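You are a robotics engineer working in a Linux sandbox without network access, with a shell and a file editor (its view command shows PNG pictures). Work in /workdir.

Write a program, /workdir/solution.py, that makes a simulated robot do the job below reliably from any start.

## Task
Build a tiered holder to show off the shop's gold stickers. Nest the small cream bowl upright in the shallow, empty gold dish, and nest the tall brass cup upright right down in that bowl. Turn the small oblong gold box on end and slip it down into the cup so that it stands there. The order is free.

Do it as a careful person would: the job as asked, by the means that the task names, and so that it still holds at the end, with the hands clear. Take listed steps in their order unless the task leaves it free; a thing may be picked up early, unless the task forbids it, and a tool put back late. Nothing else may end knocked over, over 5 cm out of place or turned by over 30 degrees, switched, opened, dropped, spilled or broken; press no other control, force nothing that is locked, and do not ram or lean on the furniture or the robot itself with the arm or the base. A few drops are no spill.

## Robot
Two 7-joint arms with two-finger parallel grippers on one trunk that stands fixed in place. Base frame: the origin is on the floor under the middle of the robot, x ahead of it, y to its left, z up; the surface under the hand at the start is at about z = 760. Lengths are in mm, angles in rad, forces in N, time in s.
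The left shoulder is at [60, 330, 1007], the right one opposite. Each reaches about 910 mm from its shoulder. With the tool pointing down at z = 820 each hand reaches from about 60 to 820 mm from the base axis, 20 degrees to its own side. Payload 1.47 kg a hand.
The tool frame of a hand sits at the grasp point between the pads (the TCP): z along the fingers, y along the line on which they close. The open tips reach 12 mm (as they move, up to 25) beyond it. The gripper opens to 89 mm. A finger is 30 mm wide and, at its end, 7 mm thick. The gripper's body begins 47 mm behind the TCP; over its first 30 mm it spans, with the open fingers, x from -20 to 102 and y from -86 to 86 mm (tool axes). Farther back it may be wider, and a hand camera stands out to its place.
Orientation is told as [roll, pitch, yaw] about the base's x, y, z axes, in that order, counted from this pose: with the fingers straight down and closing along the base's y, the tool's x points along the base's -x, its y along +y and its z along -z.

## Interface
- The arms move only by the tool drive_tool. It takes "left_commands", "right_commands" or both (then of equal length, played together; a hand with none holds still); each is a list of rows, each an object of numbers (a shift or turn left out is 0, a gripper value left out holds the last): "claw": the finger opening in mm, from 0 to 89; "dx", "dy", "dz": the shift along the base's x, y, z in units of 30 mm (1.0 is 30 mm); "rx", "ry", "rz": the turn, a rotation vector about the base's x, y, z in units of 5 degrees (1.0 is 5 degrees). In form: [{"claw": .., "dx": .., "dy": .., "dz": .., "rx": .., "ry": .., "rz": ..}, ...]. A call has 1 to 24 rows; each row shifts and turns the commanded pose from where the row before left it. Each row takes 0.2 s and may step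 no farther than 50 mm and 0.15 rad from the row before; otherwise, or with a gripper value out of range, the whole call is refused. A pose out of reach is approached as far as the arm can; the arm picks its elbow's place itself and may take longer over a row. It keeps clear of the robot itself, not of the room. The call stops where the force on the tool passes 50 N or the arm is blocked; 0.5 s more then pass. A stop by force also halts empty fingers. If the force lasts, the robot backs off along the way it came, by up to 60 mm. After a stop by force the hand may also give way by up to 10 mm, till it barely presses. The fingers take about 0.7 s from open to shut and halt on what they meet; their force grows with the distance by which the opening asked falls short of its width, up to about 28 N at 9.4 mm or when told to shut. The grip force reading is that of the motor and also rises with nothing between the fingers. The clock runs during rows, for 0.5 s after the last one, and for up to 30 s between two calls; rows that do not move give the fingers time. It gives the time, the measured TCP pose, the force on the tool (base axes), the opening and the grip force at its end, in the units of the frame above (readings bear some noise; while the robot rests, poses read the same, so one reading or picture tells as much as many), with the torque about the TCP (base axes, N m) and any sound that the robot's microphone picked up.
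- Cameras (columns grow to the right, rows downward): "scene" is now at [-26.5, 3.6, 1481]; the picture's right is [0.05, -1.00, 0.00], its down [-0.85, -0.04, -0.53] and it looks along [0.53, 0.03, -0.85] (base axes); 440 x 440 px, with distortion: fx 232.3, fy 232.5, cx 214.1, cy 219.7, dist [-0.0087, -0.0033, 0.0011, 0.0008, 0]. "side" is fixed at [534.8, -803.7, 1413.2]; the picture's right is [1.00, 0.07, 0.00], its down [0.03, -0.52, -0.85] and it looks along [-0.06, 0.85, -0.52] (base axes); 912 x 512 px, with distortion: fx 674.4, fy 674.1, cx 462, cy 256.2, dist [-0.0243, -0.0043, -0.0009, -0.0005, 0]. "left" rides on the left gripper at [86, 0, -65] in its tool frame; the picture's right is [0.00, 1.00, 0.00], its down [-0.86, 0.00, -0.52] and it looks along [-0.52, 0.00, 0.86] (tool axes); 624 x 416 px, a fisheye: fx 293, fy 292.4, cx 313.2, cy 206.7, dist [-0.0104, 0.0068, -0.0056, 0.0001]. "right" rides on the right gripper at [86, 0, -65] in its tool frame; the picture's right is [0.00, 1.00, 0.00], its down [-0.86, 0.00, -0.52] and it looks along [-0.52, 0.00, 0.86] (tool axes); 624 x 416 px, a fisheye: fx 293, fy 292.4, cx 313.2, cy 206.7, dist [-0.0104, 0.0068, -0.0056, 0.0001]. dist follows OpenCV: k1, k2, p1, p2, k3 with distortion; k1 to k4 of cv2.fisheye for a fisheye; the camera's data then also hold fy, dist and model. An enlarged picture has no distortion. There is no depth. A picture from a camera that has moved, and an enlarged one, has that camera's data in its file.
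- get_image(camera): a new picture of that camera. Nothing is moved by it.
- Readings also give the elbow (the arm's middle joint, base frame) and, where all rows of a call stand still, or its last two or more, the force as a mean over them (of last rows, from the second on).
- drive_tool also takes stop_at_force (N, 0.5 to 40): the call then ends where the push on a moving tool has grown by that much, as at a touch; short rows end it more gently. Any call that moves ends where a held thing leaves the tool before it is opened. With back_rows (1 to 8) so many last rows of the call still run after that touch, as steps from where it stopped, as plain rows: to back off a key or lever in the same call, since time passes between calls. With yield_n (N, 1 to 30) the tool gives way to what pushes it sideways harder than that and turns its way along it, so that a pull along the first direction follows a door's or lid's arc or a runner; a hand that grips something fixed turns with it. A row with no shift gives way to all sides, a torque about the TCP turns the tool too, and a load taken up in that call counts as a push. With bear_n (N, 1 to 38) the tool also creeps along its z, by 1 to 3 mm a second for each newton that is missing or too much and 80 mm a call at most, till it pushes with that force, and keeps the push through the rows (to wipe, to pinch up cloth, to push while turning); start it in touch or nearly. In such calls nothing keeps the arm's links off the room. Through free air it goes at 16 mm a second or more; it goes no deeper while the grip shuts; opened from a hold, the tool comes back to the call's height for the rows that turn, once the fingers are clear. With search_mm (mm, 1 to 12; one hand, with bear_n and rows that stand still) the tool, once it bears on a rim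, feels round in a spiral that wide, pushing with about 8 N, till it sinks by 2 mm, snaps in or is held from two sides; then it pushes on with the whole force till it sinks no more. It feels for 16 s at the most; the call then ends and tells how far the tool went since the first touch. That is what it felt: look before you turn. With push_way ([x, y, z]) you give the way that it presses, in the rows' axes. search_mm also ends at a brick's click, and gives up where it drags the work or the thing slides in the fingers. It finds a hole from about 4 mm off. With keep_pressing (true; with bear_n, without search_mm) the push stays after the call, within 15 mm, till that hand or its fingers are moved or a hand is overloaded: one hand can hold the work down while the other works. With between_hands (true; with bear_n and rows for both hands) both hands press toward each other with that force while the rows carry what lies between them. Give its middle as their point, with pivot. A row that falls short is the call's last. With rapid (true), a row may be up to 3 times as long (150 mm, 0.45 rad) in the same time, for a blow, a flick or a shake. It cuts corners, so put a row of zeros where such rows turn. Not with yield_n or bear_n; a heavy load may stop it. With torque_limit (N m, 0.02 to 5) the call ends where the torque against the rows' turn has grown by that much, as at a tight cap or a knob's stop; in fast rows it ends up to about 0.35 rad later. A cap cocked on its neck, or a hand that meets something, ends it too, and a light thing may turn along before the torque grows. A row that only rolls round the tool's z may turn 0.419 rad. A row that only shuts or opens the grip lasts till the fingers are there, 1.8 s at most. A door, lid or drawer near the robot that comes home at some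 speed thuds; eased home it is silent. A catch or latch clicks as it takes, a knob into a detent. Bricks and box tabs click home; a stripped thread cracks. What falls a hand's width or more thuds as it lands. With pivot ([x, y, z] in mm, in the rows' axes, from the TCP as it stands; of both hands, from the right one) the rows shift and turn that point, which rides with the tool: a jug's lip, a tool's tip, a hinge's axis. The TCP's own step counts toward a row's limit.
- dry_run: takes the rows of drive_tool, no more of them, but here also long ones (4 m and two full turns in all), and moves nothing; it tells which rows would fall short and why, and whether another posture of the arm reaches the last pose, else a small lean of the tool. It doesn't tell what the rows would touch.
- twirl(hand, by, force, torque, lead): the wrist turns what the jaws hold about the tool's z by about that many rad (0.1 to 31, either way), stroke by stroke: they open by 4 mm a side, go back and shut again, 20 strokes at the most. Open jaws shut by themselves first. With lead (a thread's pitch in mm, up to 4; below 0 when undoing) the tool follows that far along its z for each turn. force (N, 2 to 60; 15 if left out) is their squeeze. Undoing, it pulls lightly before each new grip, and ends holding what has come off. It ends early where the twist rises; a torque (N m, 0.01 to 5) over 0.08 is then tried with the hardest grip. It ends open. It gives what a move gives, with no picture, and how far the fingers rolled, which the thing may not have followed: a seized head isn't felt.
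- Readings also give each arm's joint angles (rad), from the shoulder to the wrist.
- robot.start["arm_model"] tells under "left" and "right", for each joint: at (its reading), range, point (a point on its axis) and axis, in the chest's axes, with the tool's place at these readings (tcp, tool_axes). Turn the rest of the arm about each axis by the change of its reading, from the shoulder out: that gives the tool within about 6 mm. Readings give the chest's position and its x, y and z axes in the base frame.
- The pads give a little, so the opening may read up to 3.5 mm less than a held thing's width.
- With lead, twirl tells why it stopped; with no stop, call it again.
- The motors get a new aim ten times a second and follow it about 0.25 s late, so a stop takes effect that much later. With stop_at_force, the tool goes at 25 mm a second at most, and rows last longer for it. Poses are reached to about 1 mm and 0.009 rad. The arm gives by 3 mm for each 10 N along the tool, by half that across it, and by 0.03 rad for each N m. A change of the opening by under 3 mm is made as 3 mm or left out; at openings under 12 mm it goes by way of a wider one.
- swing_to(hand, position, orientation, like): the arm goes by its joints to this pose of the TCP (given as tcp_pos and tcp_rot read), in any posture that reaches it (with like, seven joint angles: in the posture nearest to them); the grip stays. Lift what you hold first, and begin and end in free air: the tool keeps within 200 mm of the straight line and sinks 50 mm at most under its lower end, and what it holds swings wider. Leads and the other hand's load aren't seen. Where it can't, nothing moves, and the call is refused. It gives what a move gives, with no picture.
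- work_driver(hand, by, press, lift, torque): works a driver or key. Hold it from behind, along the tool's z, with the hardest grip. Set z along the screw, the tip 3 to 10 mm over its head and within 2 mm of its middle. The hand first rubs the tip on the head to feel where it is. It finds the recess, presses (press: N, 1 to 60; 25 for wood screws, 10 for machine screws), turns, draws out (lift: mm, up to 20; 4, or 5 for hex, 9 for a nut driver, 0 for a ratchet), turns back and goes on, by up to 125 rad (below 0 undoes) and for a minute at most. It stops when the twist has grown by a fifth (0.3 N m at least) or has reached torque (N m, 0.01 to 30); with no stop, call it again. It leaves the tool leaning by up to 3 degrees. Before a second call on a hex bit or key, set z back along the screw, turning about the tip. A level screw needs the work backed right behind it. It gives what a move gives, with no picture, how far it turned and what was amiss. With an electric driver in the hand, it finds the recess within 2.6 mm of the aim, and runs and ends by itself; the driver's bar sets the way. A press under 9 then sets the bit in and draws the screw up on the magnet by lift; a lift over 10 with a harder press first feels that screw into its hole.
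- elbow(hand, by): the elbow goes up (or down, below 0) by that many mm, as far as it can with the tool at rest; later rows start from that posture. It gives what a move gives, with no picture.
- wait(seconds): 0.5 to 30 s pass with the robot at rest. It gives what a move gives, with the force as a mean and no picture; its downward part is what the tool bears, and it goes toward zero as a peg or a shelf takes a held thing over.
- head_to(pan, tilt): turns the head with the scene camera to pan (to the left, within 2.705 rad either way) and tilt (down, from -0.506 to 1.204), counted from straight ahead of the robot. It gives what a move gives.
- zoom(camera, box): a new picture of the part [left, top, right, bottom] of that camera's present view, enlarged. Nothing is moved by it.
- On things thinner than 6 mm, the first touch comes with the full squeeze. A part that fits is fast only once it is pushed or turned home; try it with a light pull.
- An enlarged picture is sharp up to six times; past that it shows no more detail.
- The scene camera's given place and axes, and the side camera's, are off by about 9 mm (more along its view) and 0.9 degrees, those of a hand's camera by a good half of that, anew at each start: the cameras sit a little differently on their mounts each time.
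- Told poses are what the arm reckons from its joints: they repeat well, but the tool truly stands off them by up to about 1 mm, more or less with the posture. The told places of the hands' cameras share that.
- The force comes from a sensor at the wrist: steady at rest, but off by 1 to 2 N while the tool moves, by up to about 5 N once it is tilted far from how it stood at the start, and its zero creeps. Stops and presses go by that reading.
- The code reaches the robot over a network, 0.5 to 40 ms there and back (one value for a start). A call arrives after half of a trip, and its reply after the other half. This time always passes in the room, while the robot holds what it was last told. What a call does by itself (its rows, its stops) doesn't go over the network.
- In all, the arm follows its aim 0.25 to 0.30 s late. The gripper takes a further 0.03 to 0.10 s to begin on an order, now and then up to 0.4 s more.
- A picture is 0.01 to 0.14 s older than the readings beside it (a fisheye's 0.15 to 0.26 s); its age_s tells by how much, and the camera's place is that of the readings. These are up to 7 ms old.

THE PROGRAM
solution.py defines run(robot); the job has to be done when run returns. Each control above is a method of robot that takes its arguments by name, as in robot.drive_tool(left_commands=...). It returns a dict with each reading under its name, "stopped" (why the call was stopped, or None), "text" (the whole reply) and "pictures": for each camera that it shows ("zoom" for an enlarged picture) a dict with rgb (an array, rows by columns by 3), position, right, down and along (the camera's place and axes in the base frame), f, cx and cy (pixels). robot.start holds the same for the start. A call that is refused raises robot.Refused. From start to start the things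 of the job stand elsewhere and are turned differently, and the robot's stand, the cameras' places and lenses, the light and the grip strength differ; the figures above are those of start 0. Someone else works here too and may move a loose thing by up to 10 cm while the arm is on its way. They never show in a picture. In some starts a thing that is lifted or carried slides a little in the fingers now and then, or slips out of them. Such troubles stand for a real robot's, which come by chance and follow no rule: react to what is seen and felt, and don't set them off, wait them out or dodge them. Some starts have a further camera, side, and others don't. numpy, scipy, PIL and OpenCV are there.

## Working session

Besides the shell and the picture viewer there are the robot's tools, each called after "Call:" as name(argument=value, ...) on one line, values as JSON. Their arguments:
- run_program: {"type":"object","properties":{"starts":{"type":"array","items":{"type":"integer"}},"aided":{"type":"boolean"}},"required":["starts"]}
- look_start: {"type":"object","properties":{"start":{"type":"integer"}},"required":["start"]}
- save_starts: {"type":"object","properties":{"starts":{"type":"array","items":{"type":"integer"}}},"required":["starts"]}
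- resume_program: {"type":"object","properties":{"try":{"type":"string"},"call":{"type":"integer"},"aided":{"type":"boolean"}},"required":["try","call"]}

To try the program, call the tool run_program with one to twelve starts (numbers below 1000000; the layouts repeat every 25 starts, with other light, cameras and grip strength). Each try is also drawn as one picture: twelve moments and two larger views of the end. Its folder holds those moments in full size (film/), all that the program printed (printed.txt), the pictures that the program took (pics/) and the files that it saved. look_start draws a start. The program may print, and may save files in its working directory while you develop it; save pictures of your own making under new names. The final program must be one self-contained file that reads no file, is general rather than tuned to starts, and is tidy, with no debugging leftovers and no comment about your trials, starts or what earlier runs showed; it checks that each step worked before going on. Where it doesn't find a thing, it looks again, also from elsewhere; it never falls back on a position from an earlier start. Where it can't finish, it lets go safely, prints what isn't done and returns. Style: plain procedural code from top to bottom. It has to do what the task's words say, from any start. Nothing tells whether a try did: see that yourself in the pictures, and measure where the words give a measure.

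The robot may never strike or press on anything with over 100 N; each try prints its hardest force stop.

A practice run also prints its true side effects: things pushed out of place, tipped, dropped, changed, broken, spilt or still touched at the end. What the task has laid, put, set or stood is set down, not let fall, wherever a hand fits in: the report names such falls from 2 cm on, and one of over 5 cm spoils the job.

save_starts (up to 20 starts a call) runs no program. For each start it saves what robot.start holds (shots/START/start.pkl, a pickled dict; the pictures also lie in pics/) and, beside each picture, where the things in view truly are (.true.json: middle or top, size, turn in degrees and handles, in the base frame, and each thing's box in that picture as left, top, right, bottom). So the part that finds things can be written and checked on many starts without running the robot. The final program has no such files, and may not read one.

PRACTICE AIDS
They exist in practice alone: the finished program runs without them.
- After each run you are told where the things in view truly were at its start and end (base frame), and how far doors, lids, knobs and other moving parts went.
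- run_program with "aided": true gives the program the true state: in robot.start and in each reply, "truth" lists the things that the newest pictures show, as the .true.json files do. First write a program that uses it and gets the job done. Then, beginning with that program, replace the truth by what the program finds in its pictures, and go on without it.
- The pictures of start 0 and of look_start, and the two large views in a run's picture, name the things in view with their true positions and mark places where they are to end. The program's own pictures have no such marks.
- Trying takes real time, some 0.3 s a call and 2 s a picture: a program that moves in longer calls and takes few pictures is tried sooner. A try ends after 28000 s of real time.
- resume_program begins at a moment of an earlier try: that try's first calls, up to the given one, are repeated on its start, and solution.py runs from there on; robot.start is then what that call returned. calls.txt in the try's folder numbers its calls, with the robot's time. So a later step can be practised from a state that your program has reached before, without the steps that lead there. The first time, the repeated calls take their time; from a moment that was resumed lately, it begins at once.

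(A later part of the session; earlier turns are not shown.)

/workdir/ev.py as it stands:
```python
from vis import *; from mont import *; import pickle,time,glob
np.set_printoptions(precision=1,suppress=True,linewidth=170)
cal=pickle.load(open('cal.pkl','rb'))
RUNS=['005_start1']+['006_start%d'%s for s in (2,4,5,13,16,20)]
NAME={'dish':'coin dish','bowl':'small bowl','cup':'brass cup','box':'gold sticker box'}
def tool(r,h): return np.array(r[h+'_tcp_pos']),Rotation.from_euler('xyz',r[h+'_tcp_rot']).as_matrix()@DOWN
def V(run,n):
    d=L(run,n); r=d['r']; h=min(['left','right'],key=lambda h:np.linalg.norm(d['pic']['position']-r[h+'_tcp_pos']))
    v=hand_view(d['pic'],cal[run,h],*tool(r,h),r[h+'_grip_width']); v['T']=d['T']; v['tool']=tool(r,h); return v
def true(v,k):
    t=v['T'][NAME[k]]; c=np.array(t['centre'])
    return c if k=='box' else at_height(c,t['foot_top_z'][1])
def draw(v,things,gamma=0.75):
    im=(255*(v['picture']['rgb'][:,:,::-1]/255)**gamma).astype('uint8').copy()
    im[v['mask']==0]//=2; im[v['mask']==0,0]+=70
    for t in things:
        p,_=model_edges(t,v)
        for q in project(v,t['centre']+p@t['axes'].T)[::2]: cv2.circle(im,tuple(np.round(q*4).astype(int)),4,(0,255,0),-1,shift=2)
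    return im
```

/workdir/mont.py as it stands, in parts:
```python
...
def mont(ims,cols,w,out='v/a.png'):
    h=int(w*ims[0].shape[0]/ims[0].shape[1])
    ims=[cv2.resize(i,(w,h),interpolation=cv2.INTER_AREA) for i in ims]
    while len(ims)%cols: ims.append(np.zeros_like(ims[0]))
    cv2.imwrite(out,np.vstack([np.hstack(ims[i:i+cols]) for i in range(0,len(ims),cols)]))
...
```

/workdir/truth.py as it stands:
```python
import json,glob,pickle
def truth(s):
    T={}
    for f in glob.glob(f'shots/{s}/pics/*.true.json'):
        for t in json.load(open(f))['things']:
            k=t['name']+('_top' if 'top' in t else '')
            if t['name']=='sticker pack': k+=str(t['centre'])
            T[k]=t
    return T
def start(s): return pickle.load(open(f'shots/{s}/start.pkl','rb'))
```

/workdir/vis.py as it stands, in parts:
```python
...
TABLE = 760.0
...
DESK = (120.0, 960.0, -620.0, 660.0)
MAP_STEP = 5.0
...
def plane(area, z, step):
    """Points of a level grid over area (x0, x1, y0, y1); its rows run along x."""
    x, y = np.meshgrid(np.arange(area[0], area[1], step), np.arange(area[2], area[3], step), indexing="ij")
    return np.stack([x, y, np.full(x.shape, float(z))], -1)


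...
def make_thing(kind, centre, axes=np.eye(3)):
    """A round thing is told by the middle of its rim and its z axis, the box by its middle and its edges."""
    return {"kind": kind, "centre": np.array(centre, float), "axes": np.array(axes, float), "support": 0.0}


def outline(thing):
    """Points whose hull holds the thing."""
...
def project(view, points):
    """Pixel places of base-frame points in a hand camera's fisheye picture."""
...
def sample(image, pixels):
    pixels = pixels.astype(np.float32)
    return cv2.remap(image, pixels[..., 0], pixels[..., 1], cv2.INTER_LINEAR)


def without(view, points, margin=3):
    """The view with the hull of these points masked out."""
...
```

View /workdir/start0/pics/000_scene.png

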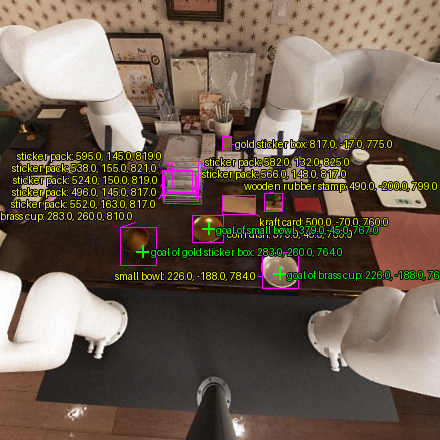

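View /workdir/start0/pics/000_side.png

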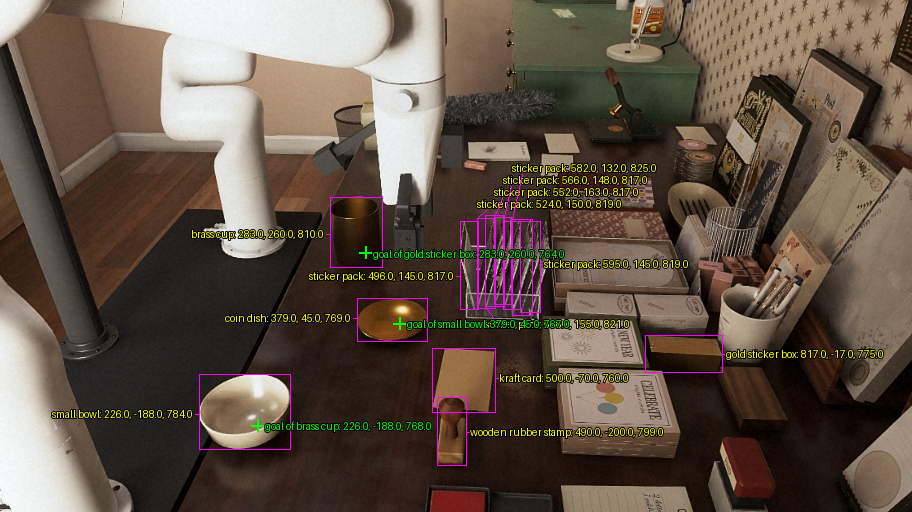

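```bash
cd /workdir && cat t9.py && cat t8.py && nproc && free -g && python -c "
from truth import *
import numpy as np
for s in range(25):
    T=truth(s)
    print(s,*[(k[:5],[round(x) for x in T[k]['centre'][:2]]) for k in ['coin dish','small bowl','brass cup','gold sticker box'] if k in T])
T=truth(0)
for k,t in T.items(): print(k,t.get('centre'),t.get('size'),t.get('yaw'),t.get('foot_top_z'))
"
```

```text
from ev import *
ims=[]
for run in ['006_start4','006_start20','006_start5','006_start2']:
    vs=[V(run,n) for h in ['left','right'] for n in [f'cal_{h}{i}' for i in range(5)]+[f'wide_{h}']]+[V(run,'dish_over')]
    for k in ['dish','bowl','cup','box']:
        vs=[without(v,outline(make_thing(k,true(vs[-1],k))),5) for v in vs]
    t=time.time(); H,c,sh=map_desk(vs); print(time.time()-t)
    a=cv2.applyColorMap((H*1.8).astype('uint8'),cv2.COLORMAP_JET); a[~c]=0
    ims+=[cv2.applyColorMap(np.clip((sh-3.2)*110,0,255).astype('uint8'),cv2.COLORMAP_VIRIDIS)[::-1,::-1],a[::-1,::-1]]
mont(ims[0::2]+ims[1::2],4,420)
from ev import *
for run,k in [('006_start2','bowl'),('006_start16','cup')]: print([true(V(run,k+n),k) for n in ['_over','_pre0','_pre1']])
ims=[]
for run in RUNS[3:6]:
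    h=V(run,'box_held'); th=true(h,'box'); print(h['T'][NAME['box']])
    t=make_thing('box',th,turn([0,0,np.radians(-2)])); g=fit(t,[h],(8,1,8,1,8,1),reach=8)
    ims+=[draw(h,[t])[60:,170:470],draw(h,[g])[60:,170:470]]
mont(ims,6,300)
# size of the top face on the plane of its true height
for run in RUNS:
    v=V(run,'box_pre'); t=true(v,'box'); A=turn([0,0,np.radians(-2)]); s=np.arange(-60,60,.1); out=[]
    for ax,o in ((0,12),(1,35)):
        P=at_height(t,791)+s[:,None,None]*A[:,ax]+np.linspace(-o,o,15)[None,:,None]*A[:,1-ax]
        pr=np.median(sample(v['picture']['rgb'].astype('f'),project(v,P))[...,0],1); g=ndimage.gaussian_filter1d(pr,3,order=1)
        c=BOX[ax]/2; m=np.abs(np.abs(s)-c)<4
        a,b=s[np.argmax(g*m*(s<0))],s[np.argmin(g*m*(s>0))]; out+=[b-a,(a+b)/2]
    print(np.array(out))
2
               total        used        free      shared  buff/cache   available
Mem:               3           0           3           0           0           3
Swap:              0           0           0
0 ('coin ', [379, 45]) ('small', [226, -188]) ('brass', [283, 260]) ('gold ', [817, -17])
1 ('coin ', [356, 44]) ('small', [233, -161]) ('brass', [323, 244]) ('gold ', [817, -17])
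2 ('coin ', [367, -19]) ('small', [346, -238]) ('brass', [398, 196]) ('gold ', [817, 33])
3 ('small', [290, -234]) ('brass', [322, 244]) ('gold ', [817, 33])
4 ('coin ', [242, 107]) ('small', [298, -125]) ('brass', [409, 211]) ('gold ', [817, 83])
5 ('small', [327, -181]) ('brass', [416, 275]) ('gold ', [817, 83])
6 ('small', [307, -253]) ('brass', [266, 180]) ('gold ', [817, 33])
7 ('small', [338, -186]) ('brass', [245, 211]) ('gold ', [817, 33])
8 ('coin ', [338, -1]) ('small', [235, -218]) ('brass', [401, 221]) ('gold ', [817, 33])
9 ('small', [299, -252]) ('brass', [338, 199]) ('gold ', [817, -17])
10 ('small', [356, -242]) ('brass', [299, 152]) ('gold ', [817, 33])
11 ('coin ', [356, 57]) ('small', [332, -197]) ('brass', [303, 250]) ('gold ', [817, 33])
12 ('coin ', [394, 21]) ('small', [246, -73]) ('brass', [387, 252]) ('gold ', [817, 33])
13 ('coin ', [389, 60]) ('small', [363, -215]) ('brass', [225, 98]) ('gold ', [817, 83])
14 ('small', [308, -237]) ('brass', [284, 210]) ('gold ', [817, 83])
15 ('coin ', [340, 41]) ('small', [257, -197]) ('brass', [266, 192]) ('gold ', [817, 33])
16 ('coin ', [326, 166]) ('small', [243, 15]) ('brass', [305, 366]) ('gold ', [817, 83])
17 ('small', [383, -115]) ('brass', [369, 361]) ('gold ', [817, 83])
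18 ('coin ', [262, 84]) ('small', [335, -151]) ('brass', [379, 261]) ('gold ', [817, 83])
19 ('small', [299, -153]) ('brass', [316, 244]) ('gold ', [817, 33])
20 ('coin ', [336, -70]) ('small', [307, -281]) ('brass', [294, 182]) ('gold ', [817, -17])
21 ('coin ', [267, 82]) ('small', [249, -136]) ('brass', [287, 225]) ('gold ', [817, 83])
22 ('coin ', [347, 58]) ('small', [357, -142]) ('brass', [351, 229]) ('gold ', [817, 83])
23 ('coin ', [372, 169]) ('small', [320, -101]) ('brass', [270, 343]) ('gold ', [817, 83])
24 ('small', [267, -100]) ('brass', [294, 259]) ('gold ', [817, 83])
small bowl [226.0, -188.0, 784.0] [112.0, 109.0, 49.0] -86.0 [760.0, 809.0]
coin dish_top None [56.0, 56.0] 32.0 None
brass cup [283.0, 260.0, 810.0] [86.0, 86.0, 100.0] -125.0 [760.0, 860.0]
bead bowl_top None [51.0, 51.0] -86.0 None
gold sticker box [817.0, -17.0, 775.0] [38.0, 100.0, 31.0] -92.0 [760.0, 791.0]
brass cup_top None [60.0, 60.0] -125.0 None
wooden rubber stamp [490.0, -200.0, 799.0] [62.0, 32.0, 78.0] -90.0 [760.0, 838.0]
kraft card [500.0, -70.0, 760.0] [127.0, 76.0, 1.0] -93.0 [760.0, 761.0]
sticker pack[496.0, 145.0, 817.0] [496.0, 145.0, 817.0] [110.0, 2.0, 108.0] -90.0 [764.0, 870.0]
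sticker pack[524.0, 150.0, 819.0] [524.0, 150.0, 819.0] [110.0, 2.0, 112.0] -90.0 [764.0, 874.0]
sticker pack[538.0, 155.0, 821.0] [538.0, 155.0, 821.0] [110.0, 2.0, 116.0] -90.0 [764.0, 878.0]
sticker pack[552.0, 163.0, 817.0] [552.0, 163.0, 817.0] [110.0, 2.0, 108.0] -90.0 [764.0, 870.0]
sticker pack[566.0, 148.0, 817.0] [566.0, 148.0, 817.0] [110.0, 2.0, 108.0] -90.0 [764.0, 870.0]
sticker pack[582.0, 132.0, 825.0] [582.0, 132.0, 825.0] [105.0, 2.0, 124.0] -90.0 [764.0, 886.0]
coin dish [379.0, 45.0, 769.0] [110.0, 107.0, 18.0] 32.0 [760.0, 778.0]
sticker pack[595.0, 145.0, 819.0] [595.0, 145.0, 819.0] [115.0, 2.0, 112.0] -90.0 [764.0, 874.0]
```

```bash
cd /workdir && cat > t10.py <<'EOF'
from ev import *
ims=[[],[],[]]
for run in ['006_start4','006_start20','006_start5','006_start2']:
    vs=[V(run,n) for h in ['left','right'] for n in [f'cal_{h}{i}' for i in range(5)]+[f'wide_{h}']]+[V(run,'dish_over')]
    for k in ['dish','bowl','cup','box']:
        vs=[without(v,outline(make_thing(k,true(vs[-1],k))),5) for v in vs]
    grid=plane(DESK,TABLE,2.5)
    B=[];M=[];C=[]
    for v in vs:
        px=project(v,grid); m=cv2.erode(sample(v['mask'],px),np.ones((3,3))).astype('f')
        lin=cv2.GaussianBlur(v['picture']['rgb'].astype('f'),(0,0),1.0)
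        lg=np.log(lin+40)
        g=np.linalg.norm(np.hypot(*np.gradient(lg,axis=(0,1))),axis=-1)
        g=np.minimum(g/0.06,1)**2
        b=cv2.GaussianBlur(sample(g,px)*m,(0,0),2.5)/(cv2.GaussianBlur(m,(0,0),2.5)+1e-3)
        b[m==0]=np.nan; B.append(b)
        c=sample(v['picture']['rgb'].astype('f'),px); c[m==0]=np.nan; C.append(c)
    B=np.sort(B,0); n=np.isfinite(B).sum(0)
    q=np.nan_to_num(np.take_along_axis(B,(n//3)[None],0)[0])
    C=np.sort(C,0); c=np.nan_to_num(np.take_along_axis(C,(n//3)[None,...,None],0)[0])
    ims[0].append((255*(c/255)**0.7).astype('uint8')[::-1,::-1,::-1])
    ims[1].append(cv2.applyColorMap(np.clip(q*400,0,255).astype('uint8'),cv2.COLORMAP_VIRIDIS)[::-1,::-1])
mont(ims[0]+ims[1],4,480)
EOF
python t10.py
```

```text
(no output)
```

View /workdir/v/a.png

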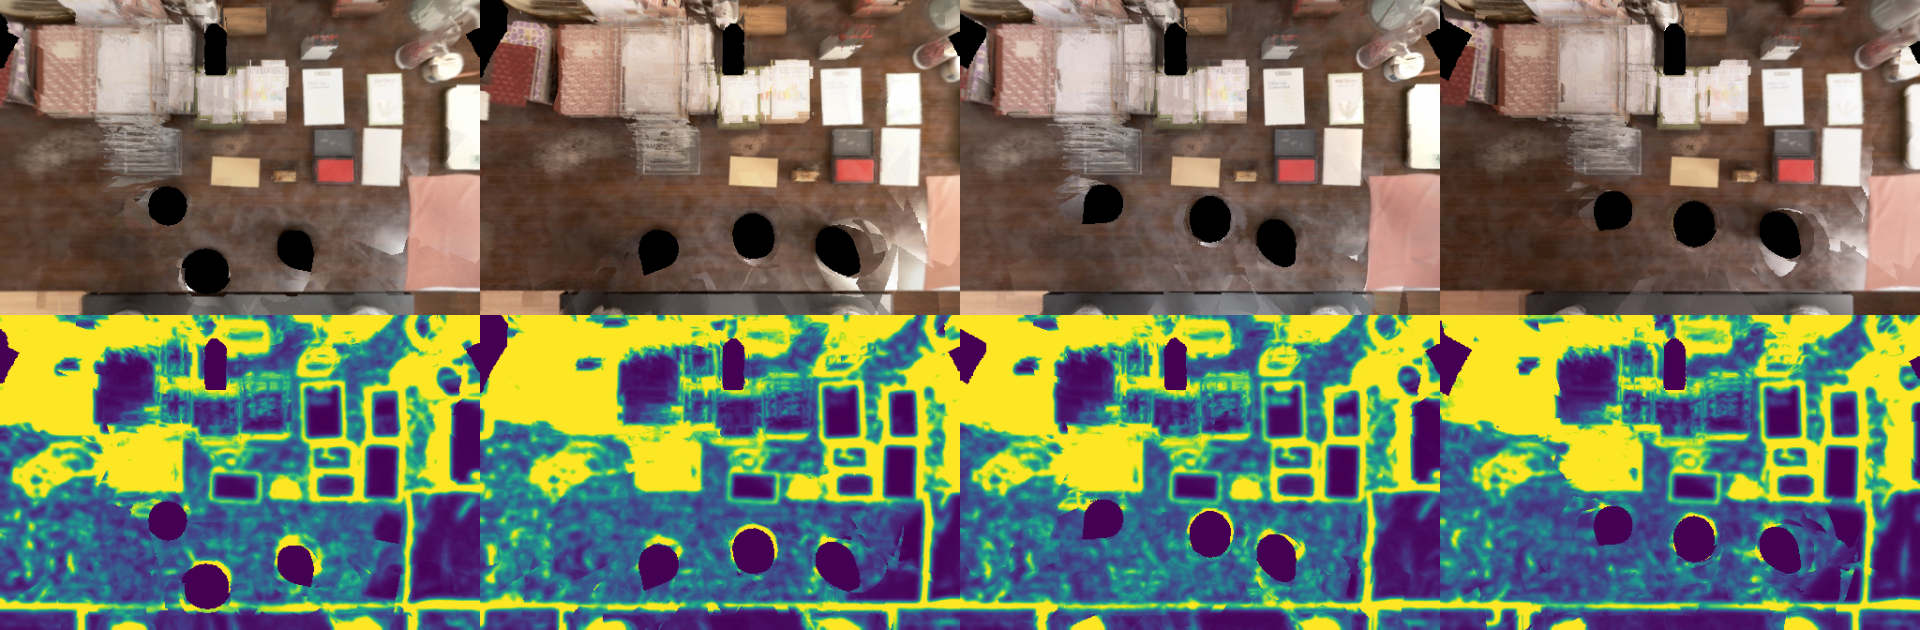

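```bash
cd /workdir && cat > t11.py <<'EOF'
from ev import *
def map_desk(views):
    def seen_on(images, z):
        pixels = [project(view, plane(DESK, z, MAP_STEP)) for view in views]
        return (np.array([sample(image, p) for image, p in zip(images, pixels)]),
                np.array([sample(view["mask"], p) for view, p in zip(views, pixels)], np.float32))
    images = [np.log(cv2.GaussianBlur(view["picture"]["rgb"].astype(np.float32), (0, 0), 1.0) + 40) for view in views]
    edges = [cv2.GaussianBlur(np.minimum(np.linalg.norm(np.hypot(*np.gradient(image, axis=(0, 1))), axis=-1) / 0.12, 1) ** 2, (0, 0), 3) for image in images]
    busy, shown = seen_on(edges, TABLE)
    busy = np.take_along_axis(np.sort(np.where(shown > 0, busy, 9), 0), (shown.sum(0) // 3).astype(int)[None], 0)[0]
    marked = (busy > 0.25) & (busy < 9)
    colours, shown = seen_on(images, TABLE)
    colours = np.ma.masked_where(np.repeat(shown[..., None] == 0, 3, -1), colours)
    exposures = np.ma.median((colours - np.ma.median(colours, 0)).reshape(len(views), -1, 3), 1).filled(0)
    images = [image - exposure.astype(np.float32) for image, exposure in zip(images, exposures)]
    ordered = np.sort((colours - exposures[:, None, None]).mean(-1).filled(np.inf), 0)
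    count = shown.sum(0).astype(int)
    shade = np.take_along_axis(ordered, (count // 4)[None], 0)[0]
    bright = (shade > np.percentile(shade[count > 0], 25) + 0.55) & (count > 3)
    levels = np.arange(0, 140, 8.0)
    costs = []
    for level in levels:
        colours, shown = seen_on(images, TABLE + level)
        weights = shown
        for _ in range(3):
            mean = (colours * weights[..., None]).sum(0) / (weights.sum(0)[..., None] + 1e-6)
            gaps = np.abs(colours - mean).mean(-1)
            weights = shown / (gaps + 0.05)
        cost = ((np.minimum(gaps, 0.25) * shown).sum(0) + 0.3) / (shown.sum(0) + 1.5)
        costs.append(cv2.GaussianBlur(cost, (0, 0), 1.5) + 0.0001 * level)
    return ndimage.median_filter(levels[np.argmin(costs, 0)], 3), np.min(costs,0), marked, bright
ims=[[],[],[]]
for run in ['006_start4','006_start20','006_start5','006_start2']:
    vs=[V(run,n) for h in ['left','right'] for n in [f'cal_{h}{i}' for i in range(5)]+[f'wide_{h}']]+[V(run,'dish_over')]
    for k in ['dish','bowl','cup','box']:
        vs=[without(v,outline(make_thing(k,true(vs[-1],k))),5) for v in vs]
    H,c,m,b=map_desk(vs)
    ims[0].append((np.dstack([m,b,m&b])*255).astype('uint8')[::-1,::-1])
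    a=cv2.applyColorMap((H*1.8).astype('uint8'),cv2.COLORMAP_JET); a[~(m|b)]=0
    ims[1].append(a[::-1,::-1])
    a=cv2.applyColorMap(np.clip(c*1275,0,255).astype('uint8'),cv2.COLORMAP_JET); a[~(m|b)]=0
    ims[2].append(a[::-1,::-1])
mont(sum(ims,[]),4,450)
EOF
python t11.py
```

```text
(no output)
```

View /workdir/v/a.png

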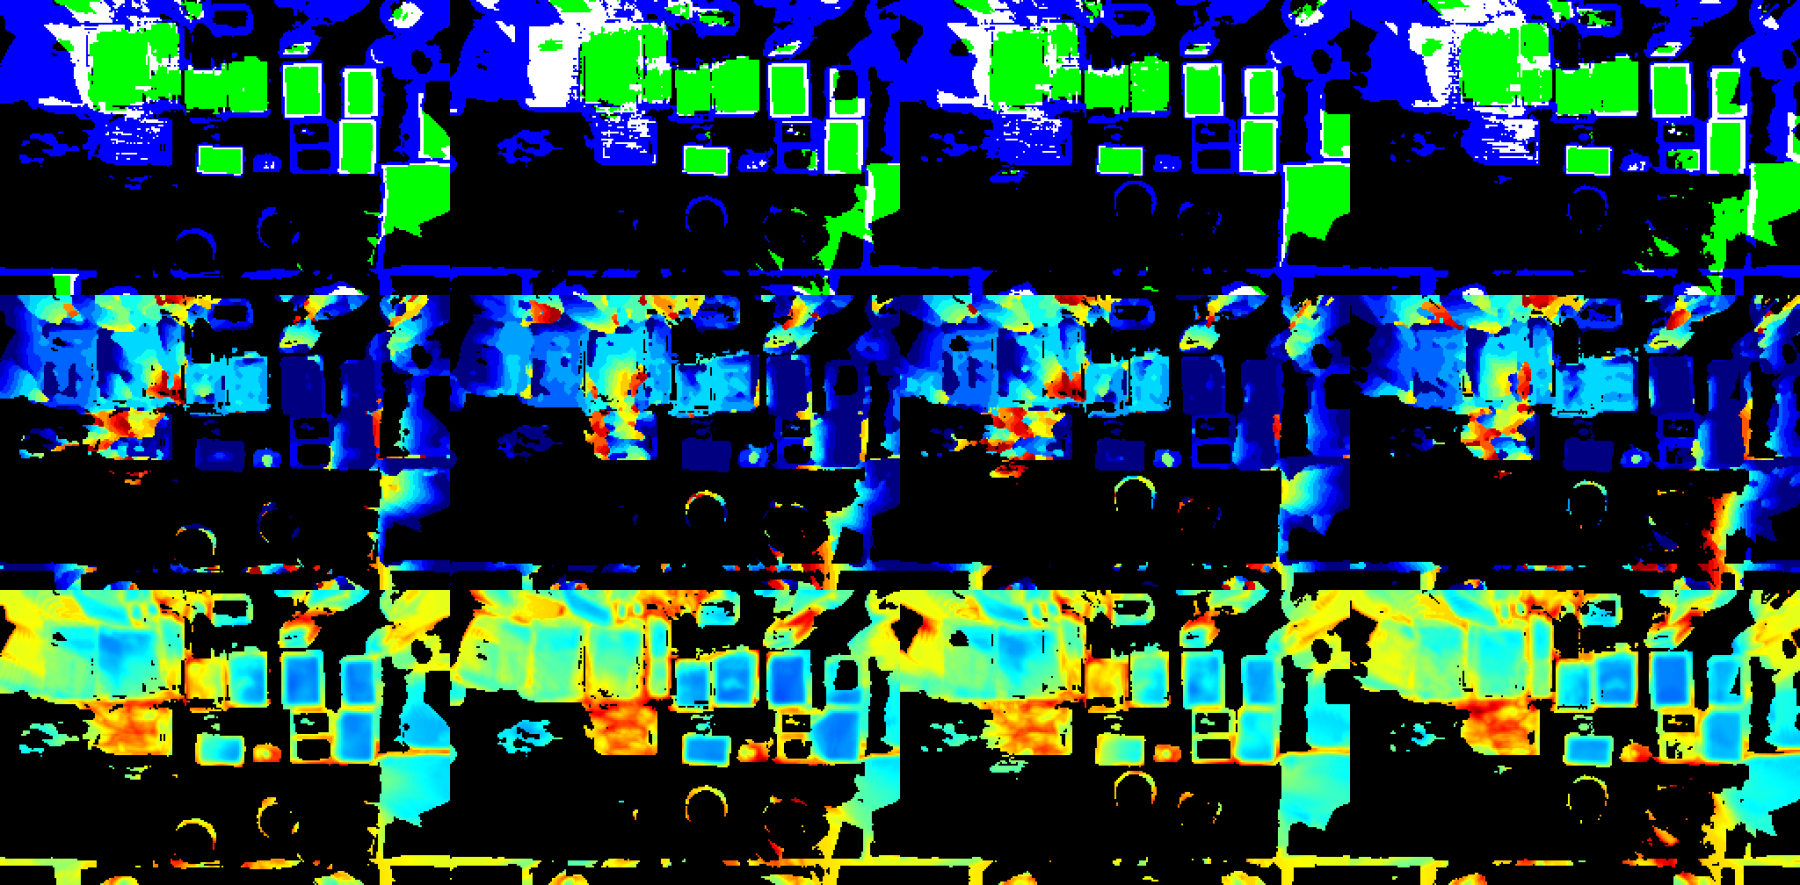

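```bash
cd /workdir && python -c "
from truth import *
import numpy as np
np.set_printoptions(precision=2,suppress=True,linewidth=150)
s=start(0); print(list(s))
for h in ['left','right']:
    m=s['arm_model'][h]; print(h,list(m)); print(np.array(m['range']).T)
print(np.array(m['point']),np.array(m['axis']))
for i in range(0,40,3):
    s=start(i); T=truth(i); print(i,s['chest position'],np.array(s['chest axes']).ravel(),T['brass cup']['foot_top_z'],s['left_tcp_pos'],s['right_tcp_pos'],list(s['pictures']))
"
cat > solution.py <<'EOF'
import numpy as np
def run(robot):
    for rows in ([{'dz':-1}],[{'dx':1},{'dx':20}],[{'dx':-13,'dy':3}]):
        r=robot.dry_run(right_commands=rows)
        print({k:v for k,v in r.items() if k not in('pictures',)})
EOF
```

```text
['stopped', 'text', 't', 'left_tcp_pos', 'left_tcp_rot', 'left_wrist_force', 'left_moment', 'left_grip_width', 'left_grasp_force', 'left_joint angles', 'left_elbow', 'right_tcp_pos', 'right_tcp_rot', 'right_wrist_force', 'right_moment', 'right_grip_width', 'right_grasp_force', 'right_joint angles', 'right_elbow', 'chest position', 'chest axes', 'head pan, tilt', 'pictures', 'arm_model']
left ['at', 'range', 'point', 'axis', 'slides', 'tcp', 'tool_axes']
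[[-3.05 -2.02 -3.05 -0.05 -3.05 -1.66 -3.05]
 [ 3.05  2.06  3.05  3.16  3.05  3.11  3.05]]
right ['at', 'range', 'point', 'axis', 'slides', 'tcp', 'tool_axes']
[[-3.05 -2.02 -3.05 -0.05 -3.05 -1.66 -3.05]
 [ 3.05  2.06  3.05  3.16  3.05  3.11  3.05]]
[[  60.  -330.     0. ]
 [  60.  -330.     0. ]
 [  31.3 -367.9  289.1]
 [  76.5 -342.4  296.9]
 [ 379.7 -166.4  277.2]
 [ 379.7 -166.4  277.2]
 [ 444.9 -127.3  180.2]] [[ 0.    0.    1.  ]
 [-0.8   0.6   0.  ]
 [-0.1  -0.13  0.99]
 [-0.5   0.86  0.06]
 [ 0.82  0.49 -0.27]
 [-0.51  0.86  0.  ]
 [-0.    0.   -1.  ]]
0 [0.1, 0.0, 1006.9] [1. 0. 0. 0. 1. 0. 0. 0. 1.] [760.0, 860.0] [400.1, 233.4, 1073.9] [444.9, -127.3, 1037.5] ['scene', 'right', 'left', 'side']
3 [-0.1, -0.1, 1007.1] [ 1. -0.  0.  0.  1.  0.  0.  0.  1.] [760.0, 860.0] [433.8, 162.1, 1072.4] [415.5, -204.0, 1071.0] ['scene', 'right', 'left', 'side']
6 [-0.0, 0.0, 1006.9] [1. 0. 0. 0. 1. 0. 0. 0. 1.] [760.0, 860.0] [429.1, 173.5, 1075.2] [353.6, -168.7, 1101.8] ['scene', 'right', 'left', 'side']
9 [0.0, -0.1, 1006.9] [ 1. -0.  0.  0.  1.  0.  0.  0.  1.] [760.0, 860.0] [367.3, 135.6, 1098.3] [441.8, -265.4, 1102.5] ['scene', 'right', 'left', 'side']
12 [0.0, 0.1, 1007.0] [ 1. -0.  0.  0.  1.  0.  0.  0.  1.] [760.0, 860.0] [398.7, 235.6, 1097.6] [386.7, -63.0, 1053.4] ['scene', 'right', 'left', 'side']
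15 [0.0, 0.0, 1007.0] [ 1. -0.  0.  0.  1.  0.  0.  0.  1.] [760.0, 860.0] [368.2, 132.6, 1078.7] [365.8, -140.3, 1095.5] ['scene', 'right', 'left', 'side']
18 [-0.1, -0.0, 1007.1] [ 1. -0.  0.  0.  1.  0.  0.  0.  1.] [760.0, 860.0] [336.9, 199.5, 1136.8] [376.2, -109.6, 1073.1] ['scene', 'right', 'left', 'side']
21 [-0.1, 0.2, 1007.0] [1. 0. 0. 0. 1. 0. 0. 0. 1.] [760.0, 860.0] [409.7, 215.8, 1047.1] [381.0, -89.2, 1110.9] ['scene', 'right', 'left', 'side']
24 [0.0, -0.0, 1006.9] [ 1. -0.  0.  0.  1.  0.  0.  0.  1.] [760.0, 860.0] [392.3, 244.2, 1081.8] [443.9, -130.7, 1048.3] ['scene', 'right', 'left', 'side']
27 [-0.3, -0.2, 1006.9] [ 1. -0.  0.  0.  1.  0.  0.  0.  1.] [760.0, 860.0] [375.7, 108.2, 1119.3] [408.6, -217.1, 1091.6] ['scene', 'right', 'left', 'side']
30 [0.2, 0.0, 1006.9] [ 1. -0.  0.  0.  1.  0.  0.  0.  1.] [760.0, 860.0] [401.2, 231.1, 1103.4] [365.7, -139.6, 1138.0] ['scene', 'right', 'left', 'side']
33 [0.1, 0.0, 1007.1] [ 1. -0.  0.  0.  1.  0.  0.  0.  1.] [760.0, 860.0] [357.9, 159.6, 1104.9] [412.8, -209.4, 1045.9] ['scene', 'right', 'left', 'side']
36 [0.3, 0.1, 1006.9] [ 1. -0.  0.  0.  1.  0.  0.  0.  1.] [760.0, 860.0] [360.3, 153.7, 1097.1] [373.5, -116.8, 1129.5] ['scene', 'right', 'left', 'side']
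39 [-0.1, -0.1, 1006.9] [ 1. -0.  0.  0.  1.  0.  0.  0.  1.] [760.0, 860.0] [365.9, 139.4, 1115.9] [422.1, -190.2, 1065.7] ['scene', 'right', 'left', 'side']
```

Call:
run_program(starts=[0])

```text
start 0: the program ran to its end; ended at 0 s after 3 calls; force stops 0; side effects: none; picture: runs/007_start0/film.png
truly, at the start (base frame, mm): small bowl middle [226.0, -188.0, 784.0], turned -86.0 degrees; coin dish top [379.0, 45.0, 762.0], turned 32.0 degrees; brass cup middle [283.0, 260.0, 810.0], turned -125.0 degrees; bead bowl top [226.0, -188.0, 765.0], turned -86.0 degrees; gold sticker box middle [817.0, -17.0, 775.0], turned -92.0 degrees; brass cup top [283.0, 260.0, 764.0], turned -125.0 degrees; wooden rubber stamp middle [490.0, -200.0, 799.0], turned -90.0 degrees; kraft card middle [500.0, -70.0, 760.0], turned -93.0 degrees; sticker pack middle [496.0, 145.0, 817.0], turned -90.0 degrees; sticker pack middle [524.0, 150.0, 819.0], turned -90.0 degrees; sticker pack middle [538.0, 155.0, 821.0], turned -90.0 degrees; sticker pack middle [552.0, 163.0, 817.0], turned -90.0 degrees; sticker pack middle [566.0, 148.0, 817.0], turned -90.0 degrees; sticker pack middle [582.0, 132.0, 825.0], turned -90.0 degrees; coin dish middle [379.0, 45.0, 769.0], turned 32.0 degrees; sticker pack middle [595.0, 145.0, 819.0], turned -90.0 degrees
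truly, at the end (base frame, mm): small bowl middle [226.0, -188.0, 784.0], turned -86.0 degrees; coin dish top [379.0, 45.0, 762.0], turned 32.0 degrees; brass cup middle [283.0, 260.0, 810.0], turned -125.0 degrees; bead bowl top [226.0, -188.0, 765.0], turned -86.0 degrees; gold sticker box middle [817.0, -17.0, 775.0], turned -92.0 degrees; brass cup top [283.0, 260.0, 764.0], turned -125.0 degrees; wooden rubber stamp middle [490.0, -200.0, 799.0], turned -90.0 degrees; kraft card middle [500.0, -70.0, 760.0], turned -93.0 degrees; sticker pack middle [496.0, 145.0, 817.0], turned -90.0 degrees; sticker pack middle [524.0, 150.0, 819.0], turned -90.0 degrees; sticker pack middle [538.0, 155.0, 821.0], turned -90.0 degrees; sticker pack middle [552.0, 163.0, 817.0], turned -90.0 degrees; sticker pack middle [566.0, 148.0, 817.0], turned -90.0 degrees; sticker pack middle [582.0, 132.0, 825.0], turned -90.0 degrees; coin dish middle [379.0, 45.0, 769.0], turned 32.0 degrees; sticker pack middle [595.0, 145.0, 819.0], turned -90.0 degrees
{'stopped': None, 'text': 'every row is in reach', 'every row is in reach': ''}
{'stopped': None, 'text': 'right hand would fall short: row 2 (row 2: the arm is stretched; short by 385.0 mm and 0.0 rad; no clear posture reaches the last pose from here)', 'right hand would fall short': 'row 2 (row 2: the arm is stretched; short by 385.0 mm and 0.0 rad; no clear posture reaches the last pose from here)'}
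{'stopped': None, 'text': 'every row is in reach', 'every row is in reach': ''}
```

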